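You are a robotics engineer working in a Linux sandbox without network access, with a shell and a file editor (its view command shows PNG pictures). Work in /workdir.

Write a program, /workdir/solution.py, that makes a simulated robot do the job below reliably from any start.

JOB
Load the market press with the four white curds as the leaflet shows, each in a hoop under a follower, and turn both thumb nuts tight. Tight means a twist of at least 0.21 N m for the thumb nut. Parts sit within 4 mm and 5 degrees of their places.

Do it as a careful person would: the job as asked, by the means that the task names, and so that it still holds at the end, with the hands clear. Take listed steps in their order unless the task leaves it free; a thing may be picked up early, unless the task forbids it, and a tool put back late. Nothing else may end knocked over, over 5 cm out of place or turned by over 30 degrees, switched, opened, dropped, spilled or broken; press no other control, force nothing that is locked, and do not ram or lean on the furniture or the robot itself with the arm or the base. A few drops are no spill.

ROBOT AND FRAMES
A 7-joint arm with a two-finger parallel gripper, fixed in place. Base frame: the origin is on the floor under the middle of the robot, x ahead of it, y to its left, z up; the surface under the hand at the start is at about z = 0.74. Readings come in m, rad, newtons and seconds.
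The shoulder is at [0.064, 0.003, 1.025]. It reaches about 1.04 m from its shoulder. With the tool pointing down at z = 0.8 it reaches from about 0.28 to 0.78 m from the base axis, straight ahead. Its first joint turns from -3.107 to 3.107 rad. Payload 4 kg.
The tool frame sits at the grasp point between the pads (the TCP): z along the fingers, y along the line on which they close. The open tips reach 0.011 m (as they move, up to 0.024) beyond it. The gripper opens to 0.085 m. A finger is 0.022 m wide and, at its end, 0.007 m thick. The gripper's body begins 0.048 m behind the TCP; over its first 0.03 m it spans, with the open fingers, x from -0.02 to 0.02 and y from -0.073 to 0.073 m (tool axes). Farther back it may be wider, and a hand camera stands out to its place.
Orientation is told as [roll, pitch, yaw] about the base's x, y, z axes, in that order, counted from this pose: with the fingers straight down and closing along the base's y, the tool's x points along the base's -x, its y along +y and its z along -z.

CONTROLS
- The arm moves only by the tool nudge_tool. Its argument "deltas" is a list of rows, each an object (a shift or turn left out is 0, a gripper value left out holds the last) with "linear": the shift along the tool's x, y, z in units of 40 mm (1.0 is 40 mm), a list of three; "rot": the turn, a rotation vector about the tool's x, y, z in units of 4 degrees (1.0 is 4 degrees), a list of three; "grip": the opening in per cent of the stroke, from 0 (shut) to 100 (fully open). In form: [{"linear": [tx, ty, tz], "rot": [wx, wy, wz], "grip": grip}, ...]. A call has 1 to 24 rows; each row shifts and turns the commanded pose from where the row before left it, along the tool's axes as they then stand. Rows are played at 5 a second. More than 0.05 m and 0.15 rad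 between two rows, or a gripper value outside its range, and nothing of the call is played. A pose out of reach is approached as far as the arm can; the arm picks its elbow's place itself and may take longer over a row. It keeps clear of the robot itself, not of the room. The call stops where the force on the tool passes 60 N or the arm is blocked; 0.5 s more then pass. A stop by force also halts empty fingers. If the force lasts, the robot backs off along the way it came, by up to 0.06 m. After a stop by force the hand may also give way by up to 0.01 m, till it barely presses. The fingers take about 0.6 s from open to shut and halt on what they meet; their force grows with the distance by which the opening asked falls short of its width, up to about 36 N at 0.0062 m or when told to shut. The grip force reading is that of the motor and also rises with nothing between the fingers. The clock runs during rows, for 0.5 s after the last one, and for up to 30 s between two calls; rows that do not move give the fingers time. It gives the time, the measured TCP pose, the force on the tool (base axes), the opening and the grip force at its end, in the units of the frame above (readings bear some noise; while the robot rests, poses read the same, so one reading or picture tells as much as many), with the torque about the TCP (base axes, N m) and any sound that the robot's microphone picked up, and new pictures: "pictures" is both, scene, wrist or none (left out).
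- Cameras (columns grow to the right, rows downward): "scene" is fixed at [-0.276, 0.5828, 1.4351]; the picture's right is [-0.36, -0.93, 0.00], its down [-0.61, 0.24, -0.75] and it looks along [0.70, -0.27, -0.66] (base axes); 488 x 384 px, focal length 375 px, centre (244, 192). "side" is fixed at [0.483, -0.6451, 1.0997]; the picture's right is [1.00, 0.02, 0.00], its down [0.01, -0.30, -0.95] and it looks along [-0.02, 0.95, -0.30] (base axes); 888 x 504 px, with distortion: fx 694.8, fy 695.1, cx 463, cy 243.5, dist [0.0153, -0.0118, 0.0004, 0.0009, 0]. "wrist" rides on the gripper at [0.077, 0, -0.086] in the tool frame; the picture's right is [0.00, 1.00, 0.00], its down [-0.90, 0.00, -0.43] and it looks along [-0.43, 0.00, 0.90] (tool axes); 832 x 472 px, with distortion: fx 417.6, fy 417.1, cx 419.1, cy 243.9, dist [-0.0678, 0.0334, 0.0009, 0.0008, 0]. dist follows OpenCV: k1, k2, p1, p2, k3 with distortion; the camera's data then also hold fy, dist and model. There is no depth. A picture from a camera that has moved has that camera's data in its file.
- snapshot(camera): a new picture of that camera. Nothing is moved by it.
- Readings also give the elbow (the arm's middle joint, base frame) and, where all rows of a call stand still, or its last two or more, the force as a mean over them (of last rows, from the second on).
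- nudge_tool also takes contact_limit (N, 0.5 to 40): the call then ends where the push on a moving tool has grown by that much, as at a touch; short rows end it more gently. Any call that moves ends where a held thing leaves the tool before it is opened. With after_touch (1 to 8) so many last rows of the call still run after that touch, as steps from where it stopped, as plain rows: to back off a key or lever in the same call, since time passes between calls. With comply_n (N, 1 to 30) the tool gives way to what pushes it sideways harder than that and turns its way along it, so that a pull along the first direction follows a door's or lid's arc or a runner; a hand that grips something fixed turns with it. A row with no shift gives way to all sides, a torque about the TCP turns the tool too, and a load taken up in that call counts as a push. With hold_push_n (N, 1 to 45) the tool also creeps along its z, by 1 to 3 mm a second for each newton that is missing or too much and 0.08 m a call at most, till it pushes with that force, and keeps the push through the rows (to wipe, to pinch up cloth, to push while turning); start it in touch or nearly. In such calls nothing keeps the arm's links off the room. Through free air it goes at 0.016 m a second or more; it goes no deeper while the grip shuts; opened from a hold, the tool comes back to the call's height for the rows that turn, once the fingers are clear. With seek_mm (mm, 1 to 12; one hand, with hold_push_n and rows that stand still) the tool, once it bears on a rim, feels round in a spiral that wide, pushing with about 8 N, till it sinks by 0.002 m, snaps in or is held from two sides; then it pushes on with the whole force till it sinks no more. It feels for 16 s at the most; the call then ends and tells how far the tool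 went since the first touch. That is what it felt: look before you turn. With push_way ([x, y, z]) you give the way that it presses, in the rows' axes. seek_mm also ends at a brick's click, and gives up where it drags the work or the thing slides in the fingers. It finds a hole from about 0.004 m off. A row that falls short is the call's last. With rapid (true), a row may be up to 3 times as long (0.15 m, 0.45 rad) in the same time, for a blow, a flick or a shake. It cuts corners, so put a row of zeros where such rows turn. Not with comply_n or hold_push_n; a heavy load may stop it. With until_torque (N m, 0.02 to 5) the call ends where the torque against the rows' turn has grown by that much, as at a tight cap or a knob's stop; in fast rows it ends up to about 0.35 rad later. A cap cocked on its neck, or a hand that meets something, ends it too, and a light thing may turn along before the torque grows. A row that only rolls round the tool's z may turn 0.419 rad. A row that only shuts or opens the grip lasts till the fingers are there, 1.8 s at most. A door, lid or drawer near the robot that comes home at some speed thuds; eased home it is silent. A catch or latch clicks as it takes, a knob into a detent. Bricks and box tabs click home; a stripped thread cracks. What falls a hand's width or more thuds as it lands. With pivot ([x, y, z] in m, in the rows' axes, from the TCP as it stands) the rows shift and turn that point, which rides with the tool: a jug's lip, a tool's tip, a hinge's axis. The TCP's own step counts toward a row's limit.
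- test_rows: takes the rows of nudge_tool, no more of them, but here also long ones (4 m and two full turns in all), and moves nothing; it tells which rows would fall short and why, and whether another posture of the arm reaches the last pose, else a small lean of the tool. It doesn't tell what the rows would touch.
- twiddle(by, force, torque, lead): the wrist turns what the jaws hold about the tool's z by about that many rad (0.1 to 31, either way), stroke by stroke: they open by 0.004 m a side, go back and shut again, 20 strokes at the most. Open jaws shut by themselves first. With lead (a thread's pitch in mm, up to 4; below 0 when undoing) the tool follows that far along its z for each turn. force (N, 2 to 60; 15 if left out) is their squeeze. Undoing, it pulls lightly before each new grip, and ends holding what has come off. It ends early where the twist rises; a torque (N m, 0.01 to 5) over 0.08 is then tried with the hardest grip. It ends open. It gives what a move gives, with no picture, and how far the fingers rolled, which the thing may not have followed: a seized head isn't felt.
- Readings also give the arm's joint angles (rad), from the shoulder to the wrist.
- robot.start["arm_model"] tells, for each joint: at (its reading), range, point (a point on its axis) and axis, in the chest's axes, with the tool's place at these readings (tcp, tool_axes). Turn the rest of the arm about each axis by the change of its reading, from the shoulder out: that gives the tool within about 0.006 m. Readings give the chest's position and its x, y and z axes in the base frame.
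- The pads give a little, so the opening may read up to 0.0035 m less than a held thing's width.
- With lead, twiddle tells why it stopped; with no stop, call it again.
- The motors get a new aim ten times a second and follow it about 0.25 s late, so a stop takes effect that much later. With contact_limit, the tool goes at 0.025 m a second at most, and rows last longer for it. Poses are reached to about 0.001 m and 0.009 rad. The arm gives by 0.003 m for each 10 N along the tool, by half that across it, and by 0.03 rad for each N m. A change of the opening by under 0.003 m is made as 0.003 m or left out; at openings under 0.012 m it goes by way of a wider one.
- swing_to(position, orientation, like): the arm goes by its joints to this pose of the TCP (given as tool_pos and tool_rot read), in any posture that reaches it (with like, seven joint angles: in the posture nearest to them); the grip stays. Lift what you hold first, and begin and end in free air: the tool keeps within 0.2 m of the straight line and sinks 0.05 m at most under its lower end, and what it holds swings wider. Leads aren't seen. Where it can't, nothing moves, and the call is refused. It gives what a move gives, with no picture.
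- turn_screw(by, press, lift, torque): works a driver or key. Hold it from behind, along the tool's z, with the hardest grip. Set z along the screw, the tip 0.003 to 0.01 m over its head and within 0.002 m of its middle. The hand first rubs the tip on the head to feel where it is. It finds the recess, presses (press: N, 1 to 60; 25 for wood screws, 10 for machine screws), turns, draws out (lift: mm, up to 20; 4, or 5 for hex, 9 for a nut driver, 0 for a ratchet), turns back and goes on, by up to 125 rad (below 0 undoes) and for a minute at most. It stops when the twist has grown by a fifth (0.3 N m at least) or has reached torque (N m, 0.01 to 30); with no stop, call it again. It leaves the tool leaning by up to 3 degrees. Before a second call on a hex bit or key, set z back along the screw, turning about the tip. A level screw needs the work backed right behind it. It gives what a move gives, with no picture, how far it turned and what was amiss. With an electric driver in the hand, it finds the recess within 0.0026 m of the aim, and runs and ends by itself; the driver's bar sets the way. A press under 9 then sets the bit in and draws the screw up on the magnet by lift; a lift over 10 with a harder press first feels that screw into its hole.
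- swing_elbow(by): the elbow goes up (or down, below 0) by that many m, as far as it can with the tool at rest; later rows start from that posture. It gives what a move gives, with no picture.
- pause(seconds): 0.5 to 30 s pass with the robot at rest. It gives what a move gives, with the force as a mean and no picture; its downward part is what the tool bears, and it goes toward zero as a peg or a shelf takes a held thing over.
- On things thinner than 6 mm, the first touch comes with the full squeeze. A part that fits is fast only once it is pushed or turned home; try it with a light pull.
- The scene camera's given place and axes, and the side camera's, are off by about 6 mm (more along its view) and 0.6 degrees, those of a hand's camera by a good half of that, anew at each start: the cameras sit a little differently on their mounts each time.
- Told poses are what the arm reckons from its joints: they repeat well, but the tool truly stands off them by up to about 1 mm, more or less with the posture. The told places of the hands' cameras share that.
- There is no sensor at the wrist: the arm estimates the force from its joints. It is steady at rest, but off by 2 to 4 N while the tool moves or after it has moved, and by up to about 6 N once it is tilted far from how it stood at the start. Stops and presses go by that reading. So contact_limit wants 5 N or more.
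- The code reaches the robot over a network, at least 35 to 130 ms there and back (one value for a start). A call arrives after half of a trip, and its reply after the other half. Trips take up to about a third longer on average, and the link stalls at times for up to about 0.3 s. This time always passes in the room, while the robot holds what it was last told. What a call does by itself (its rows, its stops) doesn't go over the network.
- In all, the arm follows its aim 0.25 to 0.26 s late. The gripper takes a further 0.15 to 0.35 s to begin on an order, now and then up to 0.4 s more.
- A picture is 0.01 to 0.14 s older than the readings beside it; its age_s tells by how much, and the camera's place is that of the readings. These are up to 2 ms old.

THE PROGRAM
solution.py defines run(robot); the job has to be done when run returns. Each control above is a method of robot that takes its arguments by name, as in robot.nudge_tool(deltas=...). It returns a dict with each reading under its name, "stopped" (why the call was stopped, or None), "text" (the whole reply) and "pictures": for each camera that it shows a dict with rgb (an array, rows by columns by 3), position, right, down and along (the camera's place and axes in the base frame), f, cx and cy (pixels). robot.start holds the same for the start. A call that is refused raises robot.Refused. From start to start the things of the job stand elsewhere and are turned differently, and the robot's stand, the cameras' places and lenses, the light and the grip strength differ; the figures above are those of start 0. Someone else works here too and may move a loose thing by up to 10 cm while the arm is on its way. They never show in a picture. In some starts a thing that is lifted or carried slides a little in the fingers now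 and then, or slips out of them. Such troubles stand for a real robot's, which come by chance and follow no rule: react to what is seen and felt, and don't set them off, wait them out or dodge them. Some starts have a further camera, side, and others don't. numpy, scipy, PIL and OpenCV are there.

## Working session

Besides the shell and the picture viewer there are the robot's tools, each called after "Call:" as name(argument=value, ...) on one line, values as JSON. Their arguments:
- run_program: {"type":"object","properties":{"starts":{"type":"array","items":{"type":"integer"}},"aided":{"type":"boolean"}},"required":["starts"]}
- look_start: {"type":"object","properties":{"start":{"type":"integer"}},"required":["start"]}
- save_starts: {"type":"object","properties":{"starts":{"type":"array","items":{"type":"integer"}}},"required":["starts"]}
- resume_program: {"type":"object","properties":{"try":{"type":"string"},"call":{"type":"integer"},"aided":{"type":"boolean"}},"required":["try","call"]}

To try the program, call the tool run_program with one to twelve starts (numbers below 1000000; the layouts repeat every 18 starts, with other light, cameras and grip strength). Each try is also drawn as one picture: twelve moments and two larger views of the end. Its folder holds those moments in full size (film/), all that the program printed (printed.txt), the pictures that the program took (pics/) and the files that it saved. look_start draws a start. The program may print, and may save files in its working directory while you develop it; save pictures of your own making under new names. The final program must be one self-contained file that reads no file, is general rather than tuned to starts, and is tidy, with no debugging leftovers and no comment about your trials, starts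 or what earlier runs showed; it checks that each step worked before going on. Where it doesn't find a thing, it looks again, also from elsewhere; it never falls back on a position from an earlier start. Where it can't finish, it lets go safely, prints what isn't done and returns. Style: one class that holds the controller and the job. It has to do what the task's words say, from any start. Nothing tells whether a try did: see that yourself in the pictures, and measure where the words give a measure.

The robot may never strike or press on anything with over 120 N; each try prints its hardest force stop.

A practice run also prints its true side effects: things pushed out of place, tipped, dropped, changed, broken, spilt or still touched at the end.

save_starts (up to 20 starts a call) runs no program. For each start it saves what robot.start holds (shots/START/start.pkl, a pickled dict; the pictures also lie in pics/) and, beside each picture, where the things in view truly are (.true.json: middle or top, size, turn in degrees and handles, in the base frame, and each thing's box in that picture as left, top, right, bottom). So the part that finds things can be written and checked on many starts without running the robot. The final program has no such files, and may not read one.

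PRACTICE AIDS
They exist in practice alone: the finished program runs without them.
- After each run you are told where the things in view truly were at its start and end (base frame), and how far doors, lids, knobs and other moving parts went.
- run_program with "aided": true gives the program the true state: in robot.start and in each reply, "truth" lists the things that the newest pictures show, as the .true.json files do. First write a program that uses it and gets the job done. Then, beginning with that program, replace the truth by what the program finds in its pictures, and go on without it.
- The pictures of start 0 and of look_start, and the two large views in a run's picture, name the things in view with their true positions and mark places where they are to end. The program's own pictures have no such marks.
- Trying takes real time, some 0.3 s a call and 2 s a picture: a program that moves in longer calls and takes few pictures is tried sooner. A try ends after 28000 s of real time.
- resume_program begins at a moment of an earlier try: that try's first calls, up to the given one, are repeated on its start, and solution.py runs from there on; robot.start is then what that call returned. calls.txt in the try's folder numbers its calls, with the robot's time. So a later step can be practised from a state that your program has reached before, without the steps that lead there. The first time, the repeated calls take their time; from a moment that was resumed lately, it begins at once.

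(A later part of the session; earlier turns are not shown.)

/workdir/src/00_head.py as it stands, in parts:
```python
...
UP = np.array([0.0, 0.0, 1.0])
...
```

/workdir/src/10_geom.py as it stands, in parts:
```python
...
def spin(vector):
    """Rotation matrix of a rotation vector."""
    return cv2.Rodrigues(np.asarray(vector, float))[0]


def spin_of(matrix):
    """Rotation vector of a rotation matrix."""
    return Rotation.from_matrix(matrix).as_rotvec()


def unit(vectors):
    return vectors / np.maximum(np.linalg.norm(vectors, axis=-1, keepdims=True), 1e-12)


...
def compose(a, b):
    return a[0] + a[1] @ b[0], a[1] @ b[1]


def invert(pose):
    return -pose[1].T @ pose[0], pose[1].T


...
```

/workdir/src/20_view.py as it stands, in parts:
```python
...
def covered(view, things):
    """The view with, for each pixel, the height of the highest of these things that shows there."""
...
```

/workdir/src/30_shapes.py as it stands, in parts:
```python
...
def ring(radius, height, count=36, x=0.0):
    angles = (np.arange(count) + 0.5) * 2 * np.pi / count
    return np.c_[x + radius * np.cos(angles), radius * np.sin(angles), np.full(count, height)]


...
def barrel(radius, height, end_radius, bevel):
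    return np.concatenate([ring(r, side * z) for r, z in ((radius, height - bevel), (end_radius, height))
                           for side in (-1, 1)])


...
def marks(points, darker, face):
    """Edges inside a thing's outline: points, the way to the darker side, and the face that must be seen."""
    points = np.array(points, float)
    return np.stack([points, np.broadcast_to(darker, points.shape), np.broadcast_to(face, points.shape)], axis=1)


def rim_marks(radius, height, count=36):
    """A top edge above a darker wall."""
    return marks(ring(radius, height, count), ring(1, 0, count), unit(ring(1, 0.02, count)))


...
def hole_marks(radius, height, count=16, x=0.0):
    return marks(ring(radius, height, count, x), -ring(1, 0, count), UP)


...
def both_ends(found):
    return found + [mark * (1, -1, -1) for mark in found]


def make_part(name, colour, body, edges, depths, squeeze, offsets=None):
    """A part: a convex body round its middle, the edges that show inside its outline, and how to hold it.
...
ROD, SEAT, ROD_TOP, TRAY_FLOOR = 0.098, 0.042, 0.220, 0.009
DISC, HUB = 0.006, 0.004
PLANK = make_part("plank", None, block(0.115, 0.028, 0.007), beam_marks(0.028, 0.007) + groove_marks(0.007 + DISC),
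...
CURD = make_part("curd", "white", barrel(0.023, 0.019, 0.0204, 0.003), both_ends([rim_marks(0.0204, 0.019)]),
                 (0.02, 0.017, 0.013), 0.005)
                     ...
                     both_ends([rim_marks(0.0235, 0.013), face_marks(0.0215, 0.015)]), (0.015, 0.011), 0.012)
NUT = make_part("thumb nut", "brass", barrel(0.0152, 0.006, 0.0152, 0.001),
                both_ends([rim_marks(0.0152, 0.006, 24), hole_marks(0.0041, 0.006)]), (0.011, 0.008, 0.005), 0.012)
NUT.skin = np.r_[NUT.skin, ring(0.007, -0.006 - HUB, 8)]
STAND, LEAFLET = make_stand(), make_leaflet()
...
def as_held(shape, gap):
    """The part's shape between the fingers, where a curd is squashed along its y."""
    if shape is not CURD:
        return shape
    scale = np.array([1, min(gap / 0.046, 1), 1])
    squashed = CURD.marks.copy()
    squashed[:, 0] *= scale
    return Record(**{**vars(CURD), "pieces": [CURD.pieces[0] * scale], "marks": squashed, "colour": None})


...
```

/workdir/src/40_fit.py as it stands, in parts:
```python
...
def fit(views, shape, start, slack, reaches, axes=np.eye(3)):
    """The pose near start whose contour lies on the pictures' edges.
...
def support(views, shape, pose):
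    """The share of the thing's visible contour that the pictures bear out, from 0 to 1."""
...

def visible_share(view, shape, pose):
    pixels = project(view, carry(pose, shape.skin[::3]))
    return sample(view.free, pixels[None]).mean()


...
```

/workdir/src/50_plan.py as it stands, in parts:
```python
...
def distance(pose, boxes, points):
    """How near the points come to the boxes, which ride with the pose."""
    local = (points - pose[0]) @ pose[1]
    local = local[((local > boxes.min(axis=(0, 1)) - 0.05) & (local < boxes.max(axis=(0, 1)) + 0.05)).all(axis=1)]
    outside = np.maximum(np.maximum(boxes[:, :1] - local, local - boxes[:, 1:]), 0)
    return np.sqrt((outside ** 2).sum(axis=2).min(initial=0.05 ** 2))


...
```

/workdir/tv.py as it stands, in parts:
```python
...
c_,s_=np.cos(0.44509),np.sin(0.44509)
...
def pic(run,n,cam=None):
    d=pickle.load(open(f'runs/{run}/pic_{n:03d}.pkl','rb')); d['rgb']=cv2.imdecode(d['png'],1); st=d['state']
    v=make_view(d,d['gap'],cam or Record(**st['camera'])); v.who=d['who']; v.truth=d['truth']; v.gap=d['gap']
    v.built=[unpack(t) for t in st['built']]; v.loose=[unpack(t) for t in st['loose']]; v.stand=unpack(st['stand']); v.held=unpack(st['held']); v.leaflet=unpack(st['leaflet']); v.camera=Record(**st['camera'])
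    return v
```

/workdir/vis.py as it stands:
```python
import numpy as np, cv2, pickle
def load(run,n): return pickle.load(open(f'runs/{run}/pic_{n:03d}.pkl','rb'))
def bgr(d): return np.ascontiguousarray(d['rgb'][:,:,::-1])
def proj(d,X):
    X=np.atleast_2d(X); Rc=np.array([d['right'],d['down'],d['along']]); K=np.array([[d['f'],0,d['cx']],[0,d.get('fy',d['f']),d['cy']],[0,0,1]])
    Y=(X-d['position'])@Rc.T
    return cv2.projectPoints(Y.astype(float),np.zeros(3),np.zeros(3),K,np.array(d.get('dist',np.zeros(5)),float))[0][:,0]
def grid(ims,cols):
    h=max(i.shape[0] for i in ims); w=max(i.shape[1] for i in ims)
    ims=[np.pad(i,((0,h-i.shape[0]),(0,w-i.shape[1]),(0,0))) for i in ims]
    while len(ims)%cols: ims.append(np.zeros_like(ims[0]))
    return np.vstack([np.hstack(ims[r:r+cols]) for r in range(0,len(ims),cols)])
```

View /workdir/start0/pics/000_side.png

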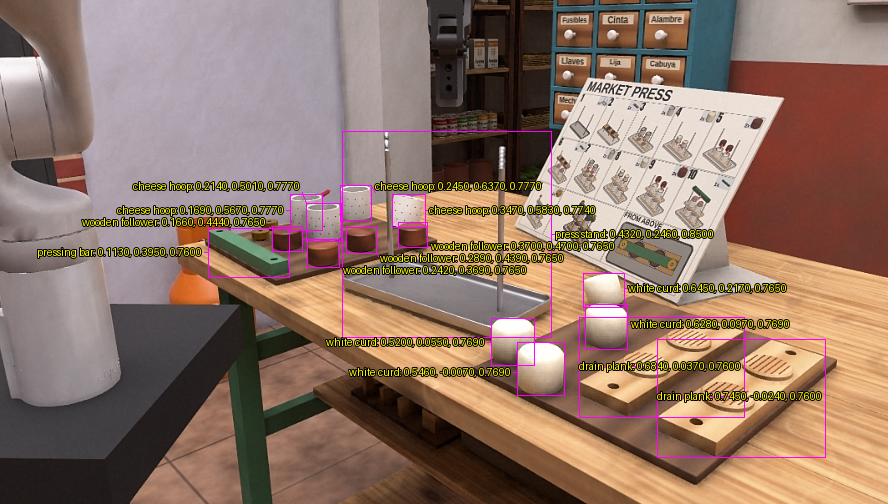

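```bash
cd /workdir; ls runs; cat runs/011_start1/log.txt | cut -c1-330 | tail -50
```

```text
002_start0
003_start0
004_start0
005_start12
005_start16
005_start3
005_start8
006_start0
006_start12
007_start0
008_start0
009_start0
010_start0
010_start1
010_start2
010_start3
010_start5
011_start1
011_start2
011_start6
012_start1
013_start1
013_start2
014_start1
[191 270s] pic 34
[191 270s] close [-0.1  0.1  0.1] [-0.  0.  0.] 0.95 0.95
[194 276s] grip 0.05 0.0497 0.1
[195 278s] grip 0.041 0.0416 1.7
[197 280s] grip 0.06 0.0605 0.1
[199 281s] pic 35
[200 283s] grip 0.05 0.0504 0.0
[201 285s] grip 0.041 0.0412 1.4
[203 288s] grip 0.06 0.0605 0.1
[205 289s] pic 36
[205 289s] RESULT 0.05 1 t0 42/2.1/103 41/0.7/94
[209 295s] pic 37
[212 298s] pic 38
[212 298s] seen curd [642 141 769] t0 0.90; plank [669  40 757] t0 0.88; curd [580  94 769] t0 0.86; curd [508  72 769] t0 0.85
[212 298s] grasp curd 0.0 0.0254 0.07 [ 0.237  0.599  0.79  -0.058 -0.     0.   ] [0.    0.    0.021] [0. 0. 0.]
[214 304s] grip 0.07 0.0704 0.0
[216 306s] pic 39
[216 306s] close [-0.  -0.2  0.1] [ 0.  0. -0.] 0.93 0.92
[219 311s] grip 0.05 0.0504 0.2
[220 313s] grip 0.047 0.0472 0.1
[221 314s] grip 0.044 0.0445 1.1
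[222 315s] grip 0.041 0.0412 2.2
[224 318s] grip 0.06 0.0599 0.2
[226 319s] pic 40
[227 321s] grip 0.05 0.05 0.0
[228 322s] grip 0.047 0.0472 0.1
[229 323s] grip 0.044 0.0445 0.5
[230 324s] grip 0.041 0.0412 1.8
[232 327s] grip 0.06 0.0599 0.0
[234 328s] pic 41
[235 330s] grip 0.05 0.05 0.1
[236 332s] grip 0.047 0.0468 0.0
[237 333s] grip 0.044 0.0439 1.1
[238 334s] grip 0.041 0.0416 2.2
[240 337s] grip 0.06 0.0605 0.1
[242 338s] pic 42
[243 340s] grip 0.05 0.0504 0.1
[244 341s] grip 0.047 0.0475 0.0
[245 342s] grip 0.044 0.0452 0.0
[246 344s] grip 0.041 0.0436 8.0
[248 347s] grip 0.06 0.0605 0.1
[250 348s] pic 43
[251 350s] grip 0.05 0.0504 0.1
[252 351s] grip 0.047 0.0472 0.1
[253 352s] grip 0.044 0.0425 1.4
[254 354s] grip 0.041 0.0436 7.0
[256 357s] grip 0.06 0.0608 0.2
[258 358s] pic 44
[258 358s] RESULT 0.05 3 t0 41/2.5/103 41/2.7/103 42/2.3/103 42/2.2/99 41/0.0/95
[259 359s] end real 447
```

```bash
cd /workdir; for r in 012_start1 014_start1; do echo == $r; cut -c1-420 runs/$r/log.txt | tail -42; done; ls runs/012_start1 | head -40
```

```text
== 012_start1
[552 0s] T ramp 0.06 3.1:59.9/0 4.1:59.9/0 5.2:59.9/0 6.2:59.9/0
[557 0s] T ramp 0.05 2.5:51.1/0 3.6:51.1/0 4.6:51.1/0 5.7:51.1/0
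[562 0s] T ramp 0.06 3.0:61.2/0 4.1:61.2/0 5.1:61.2/0 6.2:61.2/0
[567 0s] T ramp 0.05 3.3:49.1/0 4.4:49.1/0 5.4:49.1/0 6.5:49.1/0
[572 0s] T ramp 0.06 2.6:59.9/0 3.6:59.9/0 4.7:59.9/0 5.7:59.9/0
[577 0s] T ramp 0.05 3.1:49.1/0 4.1:49.1/0 5.2:49.1/0 6.2:49.1/0
[582 0s] T ramp 0.06 2.8:60.5/0 3.8:60.5/0 4.9:60.5/0 5.9:60.5/0
[587 0s] T ramp 0.05 2.7:51.1/0 3.8:51.1/0 4.8:51.1/0 5.9:51.1/0
[592 0s] T ramp 0.06 3.1:61.2/0 4.2:61.2/0 5.2:61.2/0 6.3:61.2/0
[597 0s] T ramp 0.05 3.3:49.1/0 4.3:49.1/0 5.4:49.1/0 6.4:49.1/0
[602 0s] T ramp 0.06 3.1:60.5/0 4.1:60.5/0 5.2:60.5/0 6.2:60.5/0
[607 0s] T ramp 0.05 2.7:51.1/0 3.8:51.1/0 4.9:51.1/0 5.9:51.1/0
[612 0s] T ramp 0.06 3.0:61.2/0 4.1:61.2/0 5.1:61.2/0 6.2:61.2/0
[617 0s] T ramp 0.05 3.0:49.1/0 4.1:49.1/0 5.1:49.1/0 6.2:49.1/0
[622 0s] T ramp 0.06 3.1:60.5/0 4.1:60.5/0 5.2:60.5/0 6.3:60.5/0
[627 0s] T ramp 0.05 2.6:51.1/0 3.6:51.1/0 4.7:51.1/0 5.7:51.1/0
[632 0s] T ramp 0.06 3.1:61.2/0 4.2:61.2/0 5.2:61.2/0 6.3:61.2/0
[637 0s] T ramp 0.05 2.6:50.8/0 3.6:50.8/0 4.7:50.8/0 5.7:50.8/0
[642 0s] T ramp 0.06 3.2:60.8/0 4.3:60.8/0 5.4:60.8/0 6.4:60.8/0
[647 0s] T ramp 0.05 2.5:50.4/0 3.6:50.4/0 4.7:50.4/0 5.7:50.4/0
[652 0s] T ramp 0.06 2.5:58.3/0 3.6:58.3/0 4.6:58.3/0 5.7:58.3/0
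[657 0s] T ramp 0.05 3.4:49.7/0 4.4:49.7/0 5.5:49.7/0 6.5:49.7/0
[662 0s] T ramp 0.06 3.2:60.8/0 4.3:60.8/0 5.3:60.8/0 6.4:60.8/0
[667 0s] T ramp 0.05 2.5:50.4/0 3.6:50.4/0 4.6:50.4/0 5.7:50.4/0
[672 0s] T ramp 0.06 2.6:60.5/0 3.6:60.5/0 4.7:60.5/0 5.8:60.5/0
[677 0s] T ramp 0.05 2.8:51.7/0 3.8:51.7/0 4.9:51.7/0 5.9:51.7/0
[682 0s] T ramp 0.06 3.1:60.5/0 4.1:60.5/0 5.2:60.5/0 6.2:60.5/0
[687 0s] T ramp 0.05 2.5:51.7/0 3.6:51.7/0 4.6:51.7/0 5.7:51.7/0
[692 0s] T ramp 0.06 3.1:60.5/0 4.1:60.5/0 5.2:60.5/0 6.2:60.5/0
[697 0s] T ramp 0.05 2.5:51.7/0 3.6:51.7/0 4.7:51.7/0 5.7:51.7/0
[702 0s] T ramp 0.06 3.0:59.6/0 4.1:59.6/0 5.1:59.6/0 6.2:59.6/0
[707 0s] T ramp 0.05 3.4:48.8/0 4.4:48.8/0 5.5:48.8/0 6.5:48.8/0
[712 0s] T ramp 0.06 2.5:59.9/0 3.6:59.9/0 4.7:59.9/0 5.7:59.9/0
[717 0s] T ramp 0.05 2.5:51.7/0 3.6:51.7/0 4.6:51.7/0 5.7:51.7/0
[722 0s] T ramp 0.06 3.0:59.6/0 4.1:59.6/0 5.1:59.6/0 6.2:59.6/0
[727 0s] T ramp 0.05 3.1:49.7/0 4.2:49.7/0 5.2:49.7/0 6.3:49.7/0
[732 0s] T ramp 0.06 3.1:60.8/0 4.1:60.8/0 5.2:60.8/0 6.2:60.8/0
[737 0s] T ramp 0.05 3.2:50.8/0 4.3:50.8/0 5.4:50.8/0 6.4:50.8/0
[742 0s] T ramp 0.06 3.0:60.8/0 4.1:60.8/0 5.1:60.8/0 6.2:60.8/0
[747 0s] T ramp 0.05 3.3:50.8/0 4.4:50.8/0 5.4:50.8/0 6.5:50.8/0
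[752 0s] T ramp 0.06 2.8:59.2/0 3.8:59.2/0 4.9:59.2/0 5.9:59.2/0
[752 0s] end real 684
== 014_start1
[654 853s] pic 3
[654 853s] between [ 0.1 -0.7 -0.5] [ 0.5 -0.2 -0. ] 0.82
[655 855s] grip 0.0184 0.0295 37.7
[658 857s] pic 4
[658 857s] in hand [-4.6  0.3  4. ] [-0. -1. -0.] 0.99 [-4.564  0.275 22.843] 0.0295
[658 857s] ==== step 15 real 31
[658 857s] release 0.0 0.05 0.0007 [ 0.644  0.387  0.993  0.045  0.001 -0.017]
[661 862s] pic 5
[664 866s] pic 6
[664 866s] in hand [-0.  -0.1 -0.1] [ 0.1 -0.8  0. ] 0.9 [-4.608  0.211 22.787] 0.0295
[664 866s] stand [ 0.6 -0.7 -0.1] [ 0. -0.  0.] 0.86
[664 866s] error [-75.7  91.8 -46.9] [ 0.6 -0.5  0.1]
[667 868s] pic 7
[667 868s] in hand [-0.1  0.   0.1] [ 0.  -0.1  0. ] 0.89 [-4.677  0.227 22.842] 0.0295
[667 868s] stand [-1.   0.9 -0. ] [ 0.  -0.   0.7] 0.85
[667 868s] error [  0.5  -0.1 -13.1] [-0.1 -0.5 -0.1]
[670 871s] pic 8
[670 871s] in hand [ 0.2 -0.  -0.2] [0.1 0.1 0. ] 0.91 [-4.451  0.218 22.596] 0.0295
[670 871s] stand [ 0.  0. -0.] [ 0.  0. -0.] 0.85
[670 871s] error [-0.5 -0.5  0.3] [-0.4  0.1 -0.1]
[671 872s] ==== step 15 real 58
[672 876s] halt stopped in row 16: the force on the tool changed by as much as was asked; the commanded pose now lies on the row's line, as far along as the tool got [0.3 0.5 3.9] [-0.1 -0.2  0. ] [-0.8, 1.1, 1.7] 0.0295
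[672 876s] touch False [ 0.3  0.5 -4.1] [-0.1 -0.2  0. ] [-0.8, 1.1, 1.7] time_s: 875.5
tool_pos: [0.37, 0.2318, 0.989]
tool_rot: [0.007, 0.033, -2.452]
ft_force: [-0.8, 1.1, 1.7]
ft_torque: [-0.2, -0.29, 0.02]
finger_gap: 0
[674 876s] pic 9
[674 876s] in hand [ 0.3  0.  -0.4] [0.  0.3 0. ] 0.91 [-4.116  0.246 22.241] 0.0295
[674 876s] z [ 0.3 -0.3 -4.3] [-0.1 -0.2  0.1] [-0.9, 1.5, 1.4]
[674 876s] ==== step 15 real 68
[675 900s] TW time_s: 899.5 | tool_pos: [0.3698, 0.2317, 0.9889] | tool_rot: [0.016, 0.026, -2.281] | ft_force: [-1.1, 1.2, 0.0] | mean force: [-1.16, 1.02, 0.0] | ft_torque: [-0.07, -0.28, 0.05] | finger_gap: 0.0 | grasp_force: 19.7 | joint angles: [0.644, 0.227, -0.002, 1.792, 0.01, 1.093, 0.209] | elbow: [0.1389, 0.053, 1.435] | chest position: [0.0002, -0.0, 1.0248] | chest axes: [[1.0, 0.0, 0.0], [0.0, 1.0, 0.0]
[677 901s] pic 10
[677 901s] nut [369.962 231.147 972.112] 0.06874438534956165 0.047755875 [369.694 231.043 988.691] [366.993 228.68  969.662]
[678 903s] TW time_s: 902.8 | tool_pos: [0.3698, 0.2317, 0.9889] | tool_rot: [0.016, 0.026, -2.281] | ft_force: [-1.1, 1.2, 0.0] | mean force: [-1.16, 1.07, 0.02] | ft_torque: [-0.1, -0.26, 0.08] | finger_gap: 0.0 | grasp_force: 19.3 | joint angles: [0.644, 0.227, -0.002, 1.792, 0.01, 1.093, 0.209] | elbow: [0.1389, 0.053, 1.435] | chest position: [0.0002, -0.0, 1.0248] | chest axes: [[1.0, 0.0, 0.0], [0.0, 1.0, 0.0]
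[680 904s] pic 11
[680 904s] nut [369.865 231.223 972.142] 0.08814168601437171 0.04994815 [369.694 231.043 988.691] [366.993 228.68  969.662]
[681 906s] TW time_s: 906.1 | tool_pos: [0.3698, 0.2316, 0.9889] | tool_rot: [0.016, 0.026, -2.281] | ft_force: [-1.0, 1.0, 0.1] | mean force: [-1.14, 1.07, 0.01] | ft_torque: [-0.05, -0.26, 0.08] | finger_gap: 0.0 | grasp_force: 19.6 | joint angles: [0.644, 0.227, -0.002, 1.792, 0.01, 1.093, 0.209] | elbow: [0.1389, 0.053, 1.435] | chest position: [0.0002, -0.0, 1.0248] | chest axes: [[1.0, 0.0, 0.0], [0.0, 1.0, 0.0
[683 907s] pic 12
[683 907s] nut [369.94  231.158 972.1  ] 0.0768965680716687 0.047132708 [369.691 231.034 988.698] [366.993 228.68  969.662]
[683 907s] end real 120
calls.txt
film
film.png
log.txt
pics
printed.txt
solution.py
```

```bash
cd /workdir; cat show.py; python3 show.py 014_start1 raw 2 3 4 8 9 10 c2 s0.9; ls v
```

```text
from tv import *
run=sys.argv[1]; ims=[]; cols=2; sc=0.8; ov=True
for a in sys.argv[2:]:
    if a[0]=='c': cols=int(a[1:]); continue
    if a[0]=='s': sc=float(a[1:]); continue
    if a=='raw': ov=False; continue
    v=pic(run,int(a)); items=[]
    if ov and v.held: items.append((v.held.shape,compose(v.tool,v.held.grip)))
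    if ov and v.built: items.append((v.built[-1].shape,v.built[-1].pose))
    im=cv2.resize(draw(v,items),None,fx=sc,fy=sc,interpolation=cv2.INTER_AREA); cv2.putText(im,a,(5,20),0,0.7,(0,255,255),2); ims.append(im)
cv2.imwrite('v/a.png',grid(ims,cols))
a.png
b.png
fit_005_start12.png
fit_005_start16.png
fit_005_start3.png
fit_005_start8.png
scenes0.png
scenes1.png
sides.png
wrists.png
```

View /workdir/v/a.png

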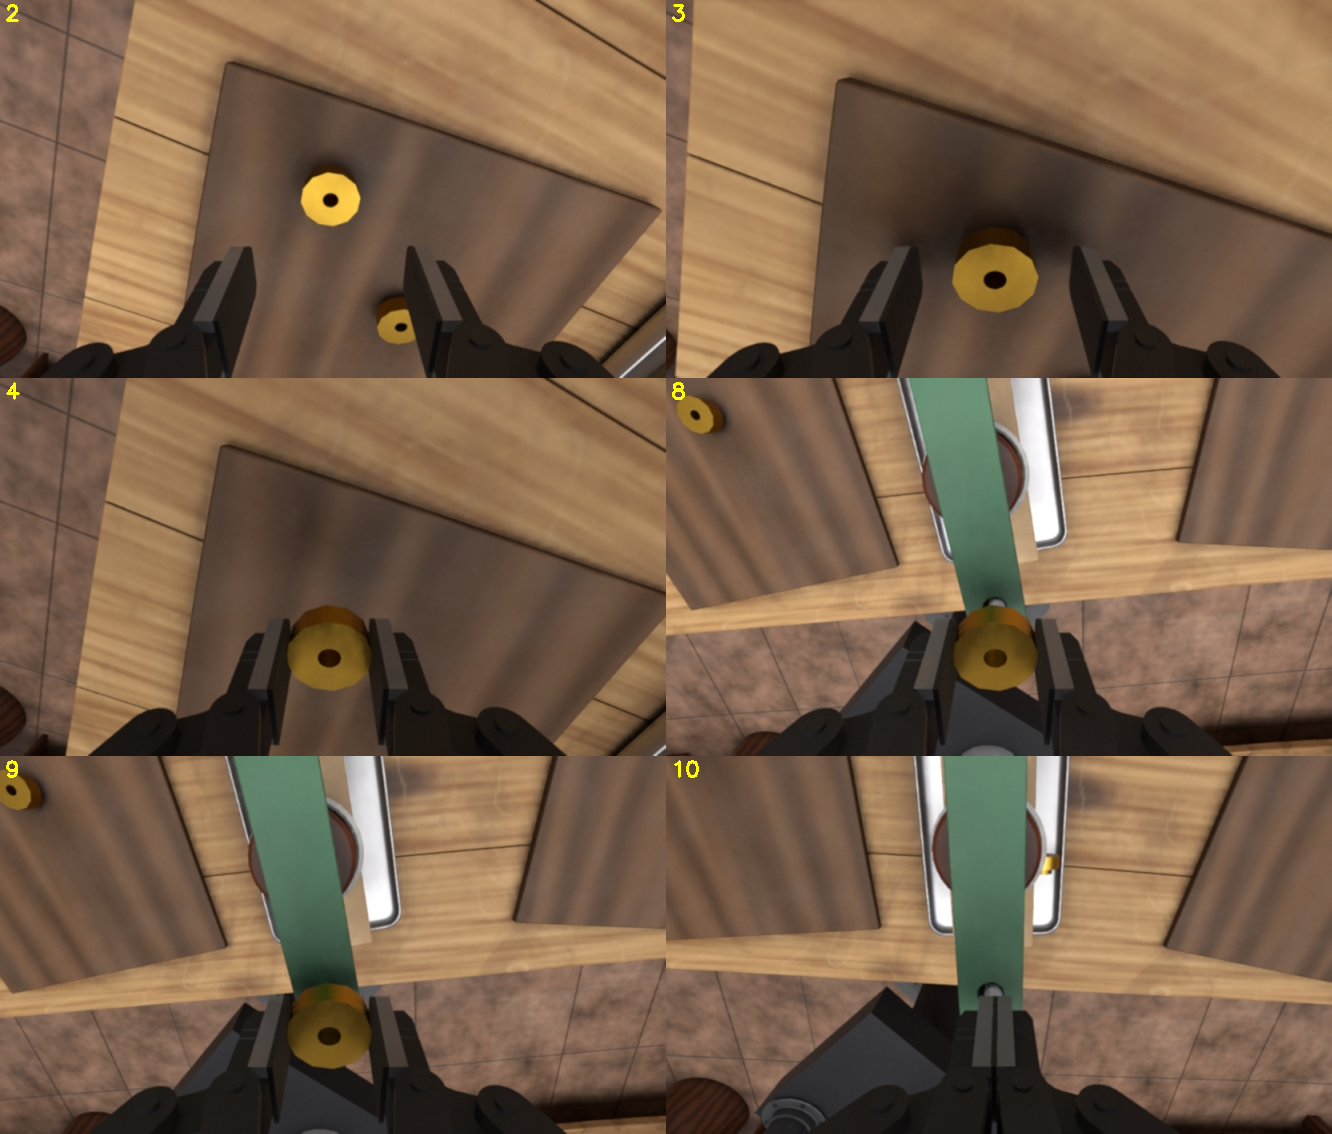

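```bash
cd /workdir; cat > t_st3.py <<'E'
import re,glob,numpy as np,collections
np.set_printoptions(suppress=True,linewidth=200,precision=1)
D=collections.defaultdict(list)
for d in sorted(glob.glob('runs/010*')):
    name=None; first=False
    for l in open(d+'/log.txt'):
        w=l.split()
        if len(w)<3: continue
        if w[2]=='grasp': name=w[3]; pitch=np.degrees(float(re.findall(r'\[([^\]]*)\]',l)[-1].split()[1]))
        b=[np.array(x.split(),float) for x in re.findall(r'\[([-\d. e]*)\]',l)[0:]] if w[2] in('between','in') else None
        if w[2]=='between': D[name,'between'].append(np.r_[b[0],b[1]]); first=True
        if w[2]=='in':
            D[name,'first' if first else 'later'].append(np.r_[b[0],b[1]]); first=False
for k,v in sorted(D.items()):
    v=np.array(v); print(k,len(v),'med',np.median(v,0),'mad',1.48*np.median(abs(v-np.median(v,0)),0),'max',abs(v).max(0))
E
python3 t_st3.py; cat t_nut.py | head -40
```

```text
('bar', 'between') 3 med [ 0.   0.  -0.2  0.   0.   0. ] mad [0.1 0.  0.  0.1 0.1 0. ] max [0.3 0.  0.2 0.2 0.1 0. ]
('bar', 'first') 3 med [ 0.1  0.2  0.9  0.  -0.1  0.1] mad [0.  0.1 0.4 0.  0.1 0.1] max [0.3 0.3 1.4 0.  0.2 0.2]
('bar', 'later') 12 med [-0.2  0.   0.   0.   0.1  0. ] mad [0.3 0.  0.2 0.  0.4 0.1] max [1.1 0.2 4.1 0.  4.1 0.1]
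('curd', 'between') 21 med [-0.1  0.   0.2  0.   0.   0. ] mad [0.3 0.1 0.3 0.  0.1 0. ] max [0.8 1.  0.8 0.3 0.3 0. ]
('curd', 'first') 20 med [ 0.2  0.3 -0.1  0.1  0.1  0. ] mad [0.7 0.1 0.6 0.3 0.1 0. ] max [ 4.5  0.4 11.7  2.8 11.4  0.1]
('curd', 'later') 76 med [0.1 0.  0.  0.  0.  0. ] mad [0.2 0.  0.3 0.3 0.3 0. ] max [ 7.1  0.3  6.2  1.4 19.4  0.1]
('follower', 'between') 15 med [ 0.  -0.2  0.   0.   0.1  0. ] mad [0.1 0.1 0.3 0.1 0.  0. ] max [0.7 0.5 0.5 0.2 0.3 0.1]
('follower', 'first') 15 med [-0.5  0.3  0.4  0.  -0.2  0. ] mad [0.4 0.1 0.6 0.  0.3 0. ] max [1.2 0.4 1.1 0.1 5.8 0. ]
('follower', 'later') 58 med [0.  0.  0.  0.  0.1 0. ] mad [0.1 0.  0.1 0.  0.3 0. ] max [ 4.9  0.2 11.4  0.1  6.2  0. ]
('hoop', 'between') 17 med [-0.1 -0.4 -0.2  0.6 -0.2  0. ] mad [0.4 0.3 0.3 0.3 0.4 0. ] max [1.5 0.9 0.7 0.9 0.9 0.2]
('hoop', 'first') 17 med [-0.3  0.3  0.4  0.1  0.5  0. ] mad [0.4 0.1 0.4 0.1 0.6 0. ] max [1.4 0.4 1.3 0.4 1.3 0.1]
('hoop', 'later') 65 med [-0.1  0.   0.   0.   0.   0. ] mad [0.1 0.1 0.1 0.1 0.3 0. ] max [1.5 0.3 8.2 0.3 1.1 0.1]
('plank', 'between') 9 med [-0.1 -0.1 -0.2 -0.1  0.2  0. ] mad [0.1 0.1 0.1 0.1 0.1 0. ] max [0.5 0.3 0.4 0.2 0.4 0.1]
('plank', 'first') 9 med [-0.2  0.3  0.4 -0.1 -0.4 -0.1] mad [0.6 0.  0.4 0.1 0.1 0.1] max [1.  0.4 1.  0.3 0.7 0.3]
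('plank', 'later') 33 med [0. 0. 0. 0. 0. 0.] mad [0.  0.  0.1 0.1 0.  0. ] max [ 0.1  0.7 10.5  0.3  4.4  0.1]
from tv import *
R='014_start1'; V=[pic(R,n) for n in (0,1,2,3)]
th=[t for t in V[3].loose if t.shape is NUT]; th=min(th,key=lambda t:np.linalg.norm(t.pose[0]-V[3].tool[0])); print(th.pose[0]*1000)
def model(r,h,hole):
    return Record(**{**vars(NUT),'colour':None,'pieces':[np.r_[ring(r,h,12),ring(r,-h,12)]],'marks':np.concatenate([hole_marks(hole,h,24)]+[marks(np.concatenate([ring(r,h,12)*(1-a)+np.roll(ring(r,h,12),1,0)*a for a in (0.3,0.7)]),np.tile(unit(ring(1,0,12)+np.roll(ring(1,0,12),1,0)),(2,1)),np.tile(unit(ring(1,0.02,12)+np.roll(ring(1,0.02,12),1,0)),(2,1)))])})
res=[]
for r in (0.0148,0.015,0.0153,0.0155):
  for h in (0.005,0.0055,0.006):
    sh=model(r,h,0.004); best=None
    for yaw in (0,0.17,0.35):
        p=fit(V,sh,(th.pose[0],spin(yaw*UP)),(0.005,0.005,0.005,0.003,0.003,0.3),(8,5,3,3,3)); e=[]
        for v in V[2:]:
            m,w=edge_offsets(v,sh,contour(v,sh,p),3); e.append(np.sqrt((m*m*w).sum()/w.sum())); e.append(w.sum())
        if best is None or e[2]<best[0][2]: best=(e,p)
    res.append((best[0][2],r,h,sh,best[1])); print(r,h,np.round(best[0],2),best[1][0]*1000,'top',round((best[1][0][2]+h)*1000,1))
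_,r,h,sh,p=min(res,key=lambda x:x[0]); v=pic(R,4); v5=pic(R,5)
cv2.imwrite('v/a.png',grid([draw(V[3],[(sh,p)],3.5,250),draw(v,[(NUT,compose(v.tool,v5.held.grip))],3.5,250),draw(v,[(NUT,compose(v.tool,v.held.grip))],3.5,250)],3))
```

```bash
cd /workdir; python3 - <<'E'
import re
p='src/30_shapes.py'; s=open(p).read()
s=s.replace('DISC, HUB = 0.006, 0.004','DISC, HUB = 0.006, 0.0045')
s=s.replace('''NUT = make_part("thumb nut", "brass", barrel(0.0152, 0.006, 0.0152, 0.001),
                both_ends([rim_marks(0.0152, 0.006, 24), hole_marks(0.0041, 0.006)]), (0.011, 0.008, 0.005), 0.012)
NUT.skin = np.r_[NUT.skin, ring(0.007, -0.006 - HUB, 8)]''','''NUT = make_part("thumb nut", "brass", barrel(0.015, 0.0055, 0.015, 0.001),
                both_ends([rim_marks(0.015, 0.0055, 24), hole_marks(0.004, 0.0055)]), (0.011, 0.008, 0.005), 0.012)
NUT.skin = np.r_[NUT.skin, ring(0.007, -0.0055 - HUB, 8)]''')
s=s.replace('''    if shape is not CURD:
        return shape
    scale = np.array([1, min(gap / 0.046, 1), 1])
    squashed = CURD.marks.copy()
    squashed[:, 0] *= scale
    return Record(**{**vars(CURD), "pieces": [CURD.pieces[0] * scale], "marks": squashed, "colour": None})
''','''    scale = np.array([1, min(gap / 0.046, 1) if shape is CURD else 1, 1])
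    edges = shape.marks.copy()
    edges[:, 0] *= scale
    return Record(**{**vars(shape), "pieces": [shape.pieces[0] * scale], "marks": edges,
                     "colour": None if shape.is_round else shape.colour})
''')
open(p,'w').write(s)
p='src/40_fit.py'; s=open(p).read()
s=s.replace('''def visible_share(''','''def track(view, shape, grip):
    """The pose in the hand of a part that was last seen at grip, and its support.

    One view tells little of a small part's distance. So the part is taken to have stayed or slid
    straight down, unless another pose is clearly better.
    """
    last, across = compose(view.tool, grip), view.tool[1][:, 1]
    ahead = unit(np.cross(across, UP))
    axes, narrow, wide = np.c_[ahead, across, np.cross(ahead, across)], (5, 3, 3), (30, 20, 12, 8, 5, 3, 3)
    tries = [(0.0, 0.0, 0.0, narrow)] + [(0.03, down, 0.0, (8, 5, 3, 3)) for down in (0.003, 0.006, 0.009, 0.012, -0.003)]
    tries += [(0.05, 0.004, 0.0, wide)] + [(0.1, down, pitch, wide) for down in (0.0, 0.006) for pitch in (-0.25, 0, 0.25)]
    best = None
    for handicap, down, pitch, reaches in tries:
        if best and best.merit > 0.9 - 2 * handicap:
            break
        sure = shape.is_round and handicap < 0.1
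        slack = (0.00005 if sure else 0.01, 0.001, 0.01, 0.02, 0.02 if sure else 0.3, 0.02)
        pose = fit([view], shape, (last[0] - down * UP, spin(pitch * across) @ last[1]), slack, reaches, axes)
        score = support([view], shape, pose)
        if best is None or score - handicap > best.merit:
            best = Record(merit=score - handicap, score=score, grip=compose(invert(view.tool), pose))
    return best.grip, best.score


def visible_share(''')
open(p,'w').write(s)
E
cat > t_tr.py <<'E'
from tv import *
np.set_printoptions(precision=1)
for run in sys.argv[2:]:
    grip=None; line=''
    for n in range(len(glob.glob(f'runs/{run}/pic_*.pkl'))):
        d=pickle.load(open(f'runs/{run}/pic_{n:03d}.pkl','rb')); h=d['state']['held']
        if h is None or h['shape'][:3] not in sys.argv[1]:
            if line: print(line)
            grip=None; line=''; continue
        v=pic(run,n)
        if grip is None: grip=g0=v.held.grip; line=f'{run[4:]} {n} {h["shape"][:4]}'
        grip,sc=track(covered(v,v.built),as_held(v.held.shape,v.gap),grip)
        dd=(grip[0]-g0[0])*1000; line+=' | %.1f %.1f %.0f %.2f'%(dd[0],dd[2],np.degrees(spin_of(grip[1]@g0[1].T))[1],sc)
    if line: print(line)
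E
time python3 t_tr.py cur,fol,thu 010_start0 010_start1 010_start2 010_start5 014_start1
```

```text
start0 46 curd | 1.0 -1.1 0 0.83 | 1.1 -1.2 0 0.80 | 1.0 -0.8 0 0.78 | 1.0 -0.8 0 0.82 | 1.0 -0.7 0 0.57
start0 57 curd | 0.9 -0.4 0 0.78 | 0.2 5.0 0 0.66 | 0.1 5.2 0 0.68 | 0.1 5.2 0 0.73 | 0.1 5.1 0 0.53
start0 68 foll | 0.1 -0.5 0 0.64 | 0.1 -0.7 -0 0.67 | 0.1 -0.4 -0 0.59 | 0.0 -0.4 -0 0.49 | 3.6 -3.3 -18 0.67
start0 79 foll | 0.1 -0.9 -0 0.70 | 0.1 -0.8 -0 0.67 | 0.1 -0.7 -0 0.58 | 0.1 -0.7 0 0.56 | 0.1 -0.6 0 0.52
start0 129 curd | 0.0 0.2 -0 0.85 | 0.0 0.2 -0 0.77 | 0.0 0.1 -0 0.86 | 0.0 0.1 0 0.86 | 0.0 0.1 -0 0.55
start0 140 curd | 0.0 -0.1 0 0.83 | 0.0 -0.2 1 0.81 | 0.0 -0.2 1 0.90 | 0.0 -0.2 1 0.90 | 7.3 -6.5 -21 0.72
start0 151 foll | -0.0 0.3 -0 0.54 | -0.0 -0.1 -0 0.68 | -0.0 0.0 -0 0.67 | -0.0 0.0 -0 0.61 | -0.0 0.1 0 0.62 | -0.1 0.4 0 0.46
start0 163 foll | -0.0 -0.2 0 0.64 | -0.0 -0.5 0 0.75 | -0.0 -0.4 -0 0.70 | -0.0 -0.5 0 0.67 | -0.0 -0.5 0 0.65
start1 49 curd | -0.0 -0.2 -0 0.88 | -0.0 -0.1 -0 0.86 | -0.0 -0.1 -0 0.95 | -0.0 -0.1 -0 0.96 | 0.0 0.0 -0 0.65
start1 60 curd | -0.1 0.5 0 0.70 | 0.0 -0.0 0 0.68 | -0.0 0.3 1 0.70 | -0.0 0.3 1 0.70 | 4.8 -5.2 -21 0.82
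start1 71 foll | 0.0 0.2 -0 0.56 | 0.0 0.1 -0 0.63 | 0.0 0.2 -0 0.66 | 0.0 0.3 -0 0.52 | 0.0 0.3 -0 0.48
start1 82 foll | 0.1 -0.4 0 0.57 | 0.1 -0.6 0 0.61 | 0.1 -0.4 0 0.54 | 0.1 -0.4 0 0.47 | 3.0 -2.7 -19 0.63
start1 131 curd | -0.0 -0.4 -0 0.85 | -0.0 -0.3 -0 0.80 | -0.0 -0.4 -0 0.90 | -0.0 -0.4 -0 0.89 | 6.1 -5.6 -22 0.80
start1 142 curd | -0.0 -0.4 0 0.86 | -0.0 -0.5 0 0.82 | -0.0 -0.3 0 0.87 | 0.0 -0.3 0 0.85 | 0.0 -0.4 0 0.62
start1 153 foll | -1.2 0.3 -0 0.51 | -1.2 0.1 -0 0.69 | -1.2 0.1 -0 0.66 | -1.2 0.2 -0 0.54 | -1.2 0.1 -0 0.55
start1 164 foll | -1.1 0.8 -0 0.61 | -1.1 0.6 -0 0.70 | -1.1 0.8 -0 0.65 | -1.1 0.8 -0 0.54 | -1.1 0.8 -0 0.41
start2 70 curd | 0.0 -0.2 -0 0.66 | 0.0 -0.2 -0 0.64 | 0.0 -0.1 -1 0.74 | 0.0 -0.1 -1 0.74 | 4.6 -5.5 -19 0.80 | 4.6 -5.5 -19 0.84 | -3.7 -3.1 -39 0.77 | 0.1 -4.1 -25 0.71 | 0.2 -3.4 -22 0.73 | 1.7 -5.0 -23 0.82 | 1.6 -4.9 -23 0.73
start2 87 curd | 0.0 0.2 0 0.86 | 0.0 0.1 -0 0.76 | 0.0 0.1 -0 0.88 | 0.0 0.3 0 0.89 | 0.0 0.1 0 0.64
start2 98 foll | -0.9 0.3 -0 0.69 | -0.9 0.3 -0 0.70 | -0.9 0.4 -0 0.59 | -0.9 0.4 0 0.53 | -0.9 0.4 0 0.54
start2 109 foll | 0.1 0.7 -0 0.65 | 0.1 0.9 -0 0.12
start2 121 foll | -1.1 0.7 -6 0.63 | -1.1 0.7 -6 0.62 | -1.1 0.8 -6 0.56 | -1.1 0.8 -6 0.46 | -1.1 0.9 -6 0.39
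start2 166 curd | 0.0 1.1 0 0.83 | 0.0 2.3 0 0.67 | 0.0 2.6 0 0.79 | 0.0 3.3 1 0.82 | 0.0 3.1 1 0.51
start2 177 curd | 0.0 -0.1 0 0.76 | 0.0 -0.0 0 0.67 | 1.0 -1.1 0 0.83 | 1.0 -1.1 0 0.84 | 1.0 -1.1 0 0.51
start2 188 foll | -0.3 -0.3 -5 0.63 | -0.3 -0.5 -5 0.61 | -0.3 -0.3 -5 0.60 | -0.3 -0.3 -5 0.52 | 2.9 -2.7 -22 0.56
start2 199 foll | -0.0 -0.0 0 0.70 | -0.0 -0.2 -0 0.56 | -0.0 -0.2 -0 0.60 | -0.0 -0.2 -0 0.60 | -0.0 -0.1 -0 0.61
start5 46 curd | 1.4 10.3 0 0.26
start5 57 curd | 0.0 0.3 0 0.91 | 0.0 0.2 0 0.70 | 0.0 0.1 0 0.86 | 0.0 0.1 0 0.94 | 0.0 0.2 0 0.61
start5 68 curd | -0.2 1.3 0 0.79 | -0.2 1.2 0 0.74 | -0.2 1.3 0 0.77 | -0.2 1.3 1 0.81 | 6.2 -4.6 -19 0.85 | 6.2 -4.6 -19 0.87
start5 78 curd | -0.1 0.6 0 0.85 | -0.1 0.4 0 0.90 | -0.1 0.7 1 0.82 | -0.1 0.7 1 0.73 | 7.1 -5.9 -19 0.82 | 7.1 -6.0 -19 0.81
start5 91 curd | 0.1 -0.7 -0 0.75 | -0.9 0.2 0 0.79 | -0.9 0.2 0 0.78 | -0.9 0.2 1 0.80 | -0.9 0.1 1 0.50
start5 102 foll | -0.0 -0.2 0 0.62 | -0.9 0.7 -0 0.65 | -0.8 0.7 0 0.66 | -0.8 0.7 0 0.61 | -0.8 0.7 0 0.53
start5 113 foll | 0.0 -0.0 0 0.63 | -0.0 0.1 0 0.58 | -0.0 0.1 0 0.58 | -0.0 0.1 0 0.52 | 2.7 -1.5 -19 0.60
start5 162 curd | 0.0 -0.7 0 0.82 | -0.0 -0.8 0 0.82 | -0.0 -0.8 0 0.90 | -0.0 -0.8 0 0.94 | -0.0 -0.7 0 0.66
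start5 173 curd | -0.2 1.1 -0 0.32
start5 188 curd | 3.1 9.6 -6 0.36
start1 4 thum | -2.7 1.2 -1 0.99 | -2.7 1.2 -1 0.86 | -2.7 1.1 -1 0.88 | -2.7 1.1 -1 0.87 | -2.7 1.1 -1 0.88 | -2.7 1.1 -1 0.88
real	0m27.131s
user	0m21.018s
sys	0m0.728s
```

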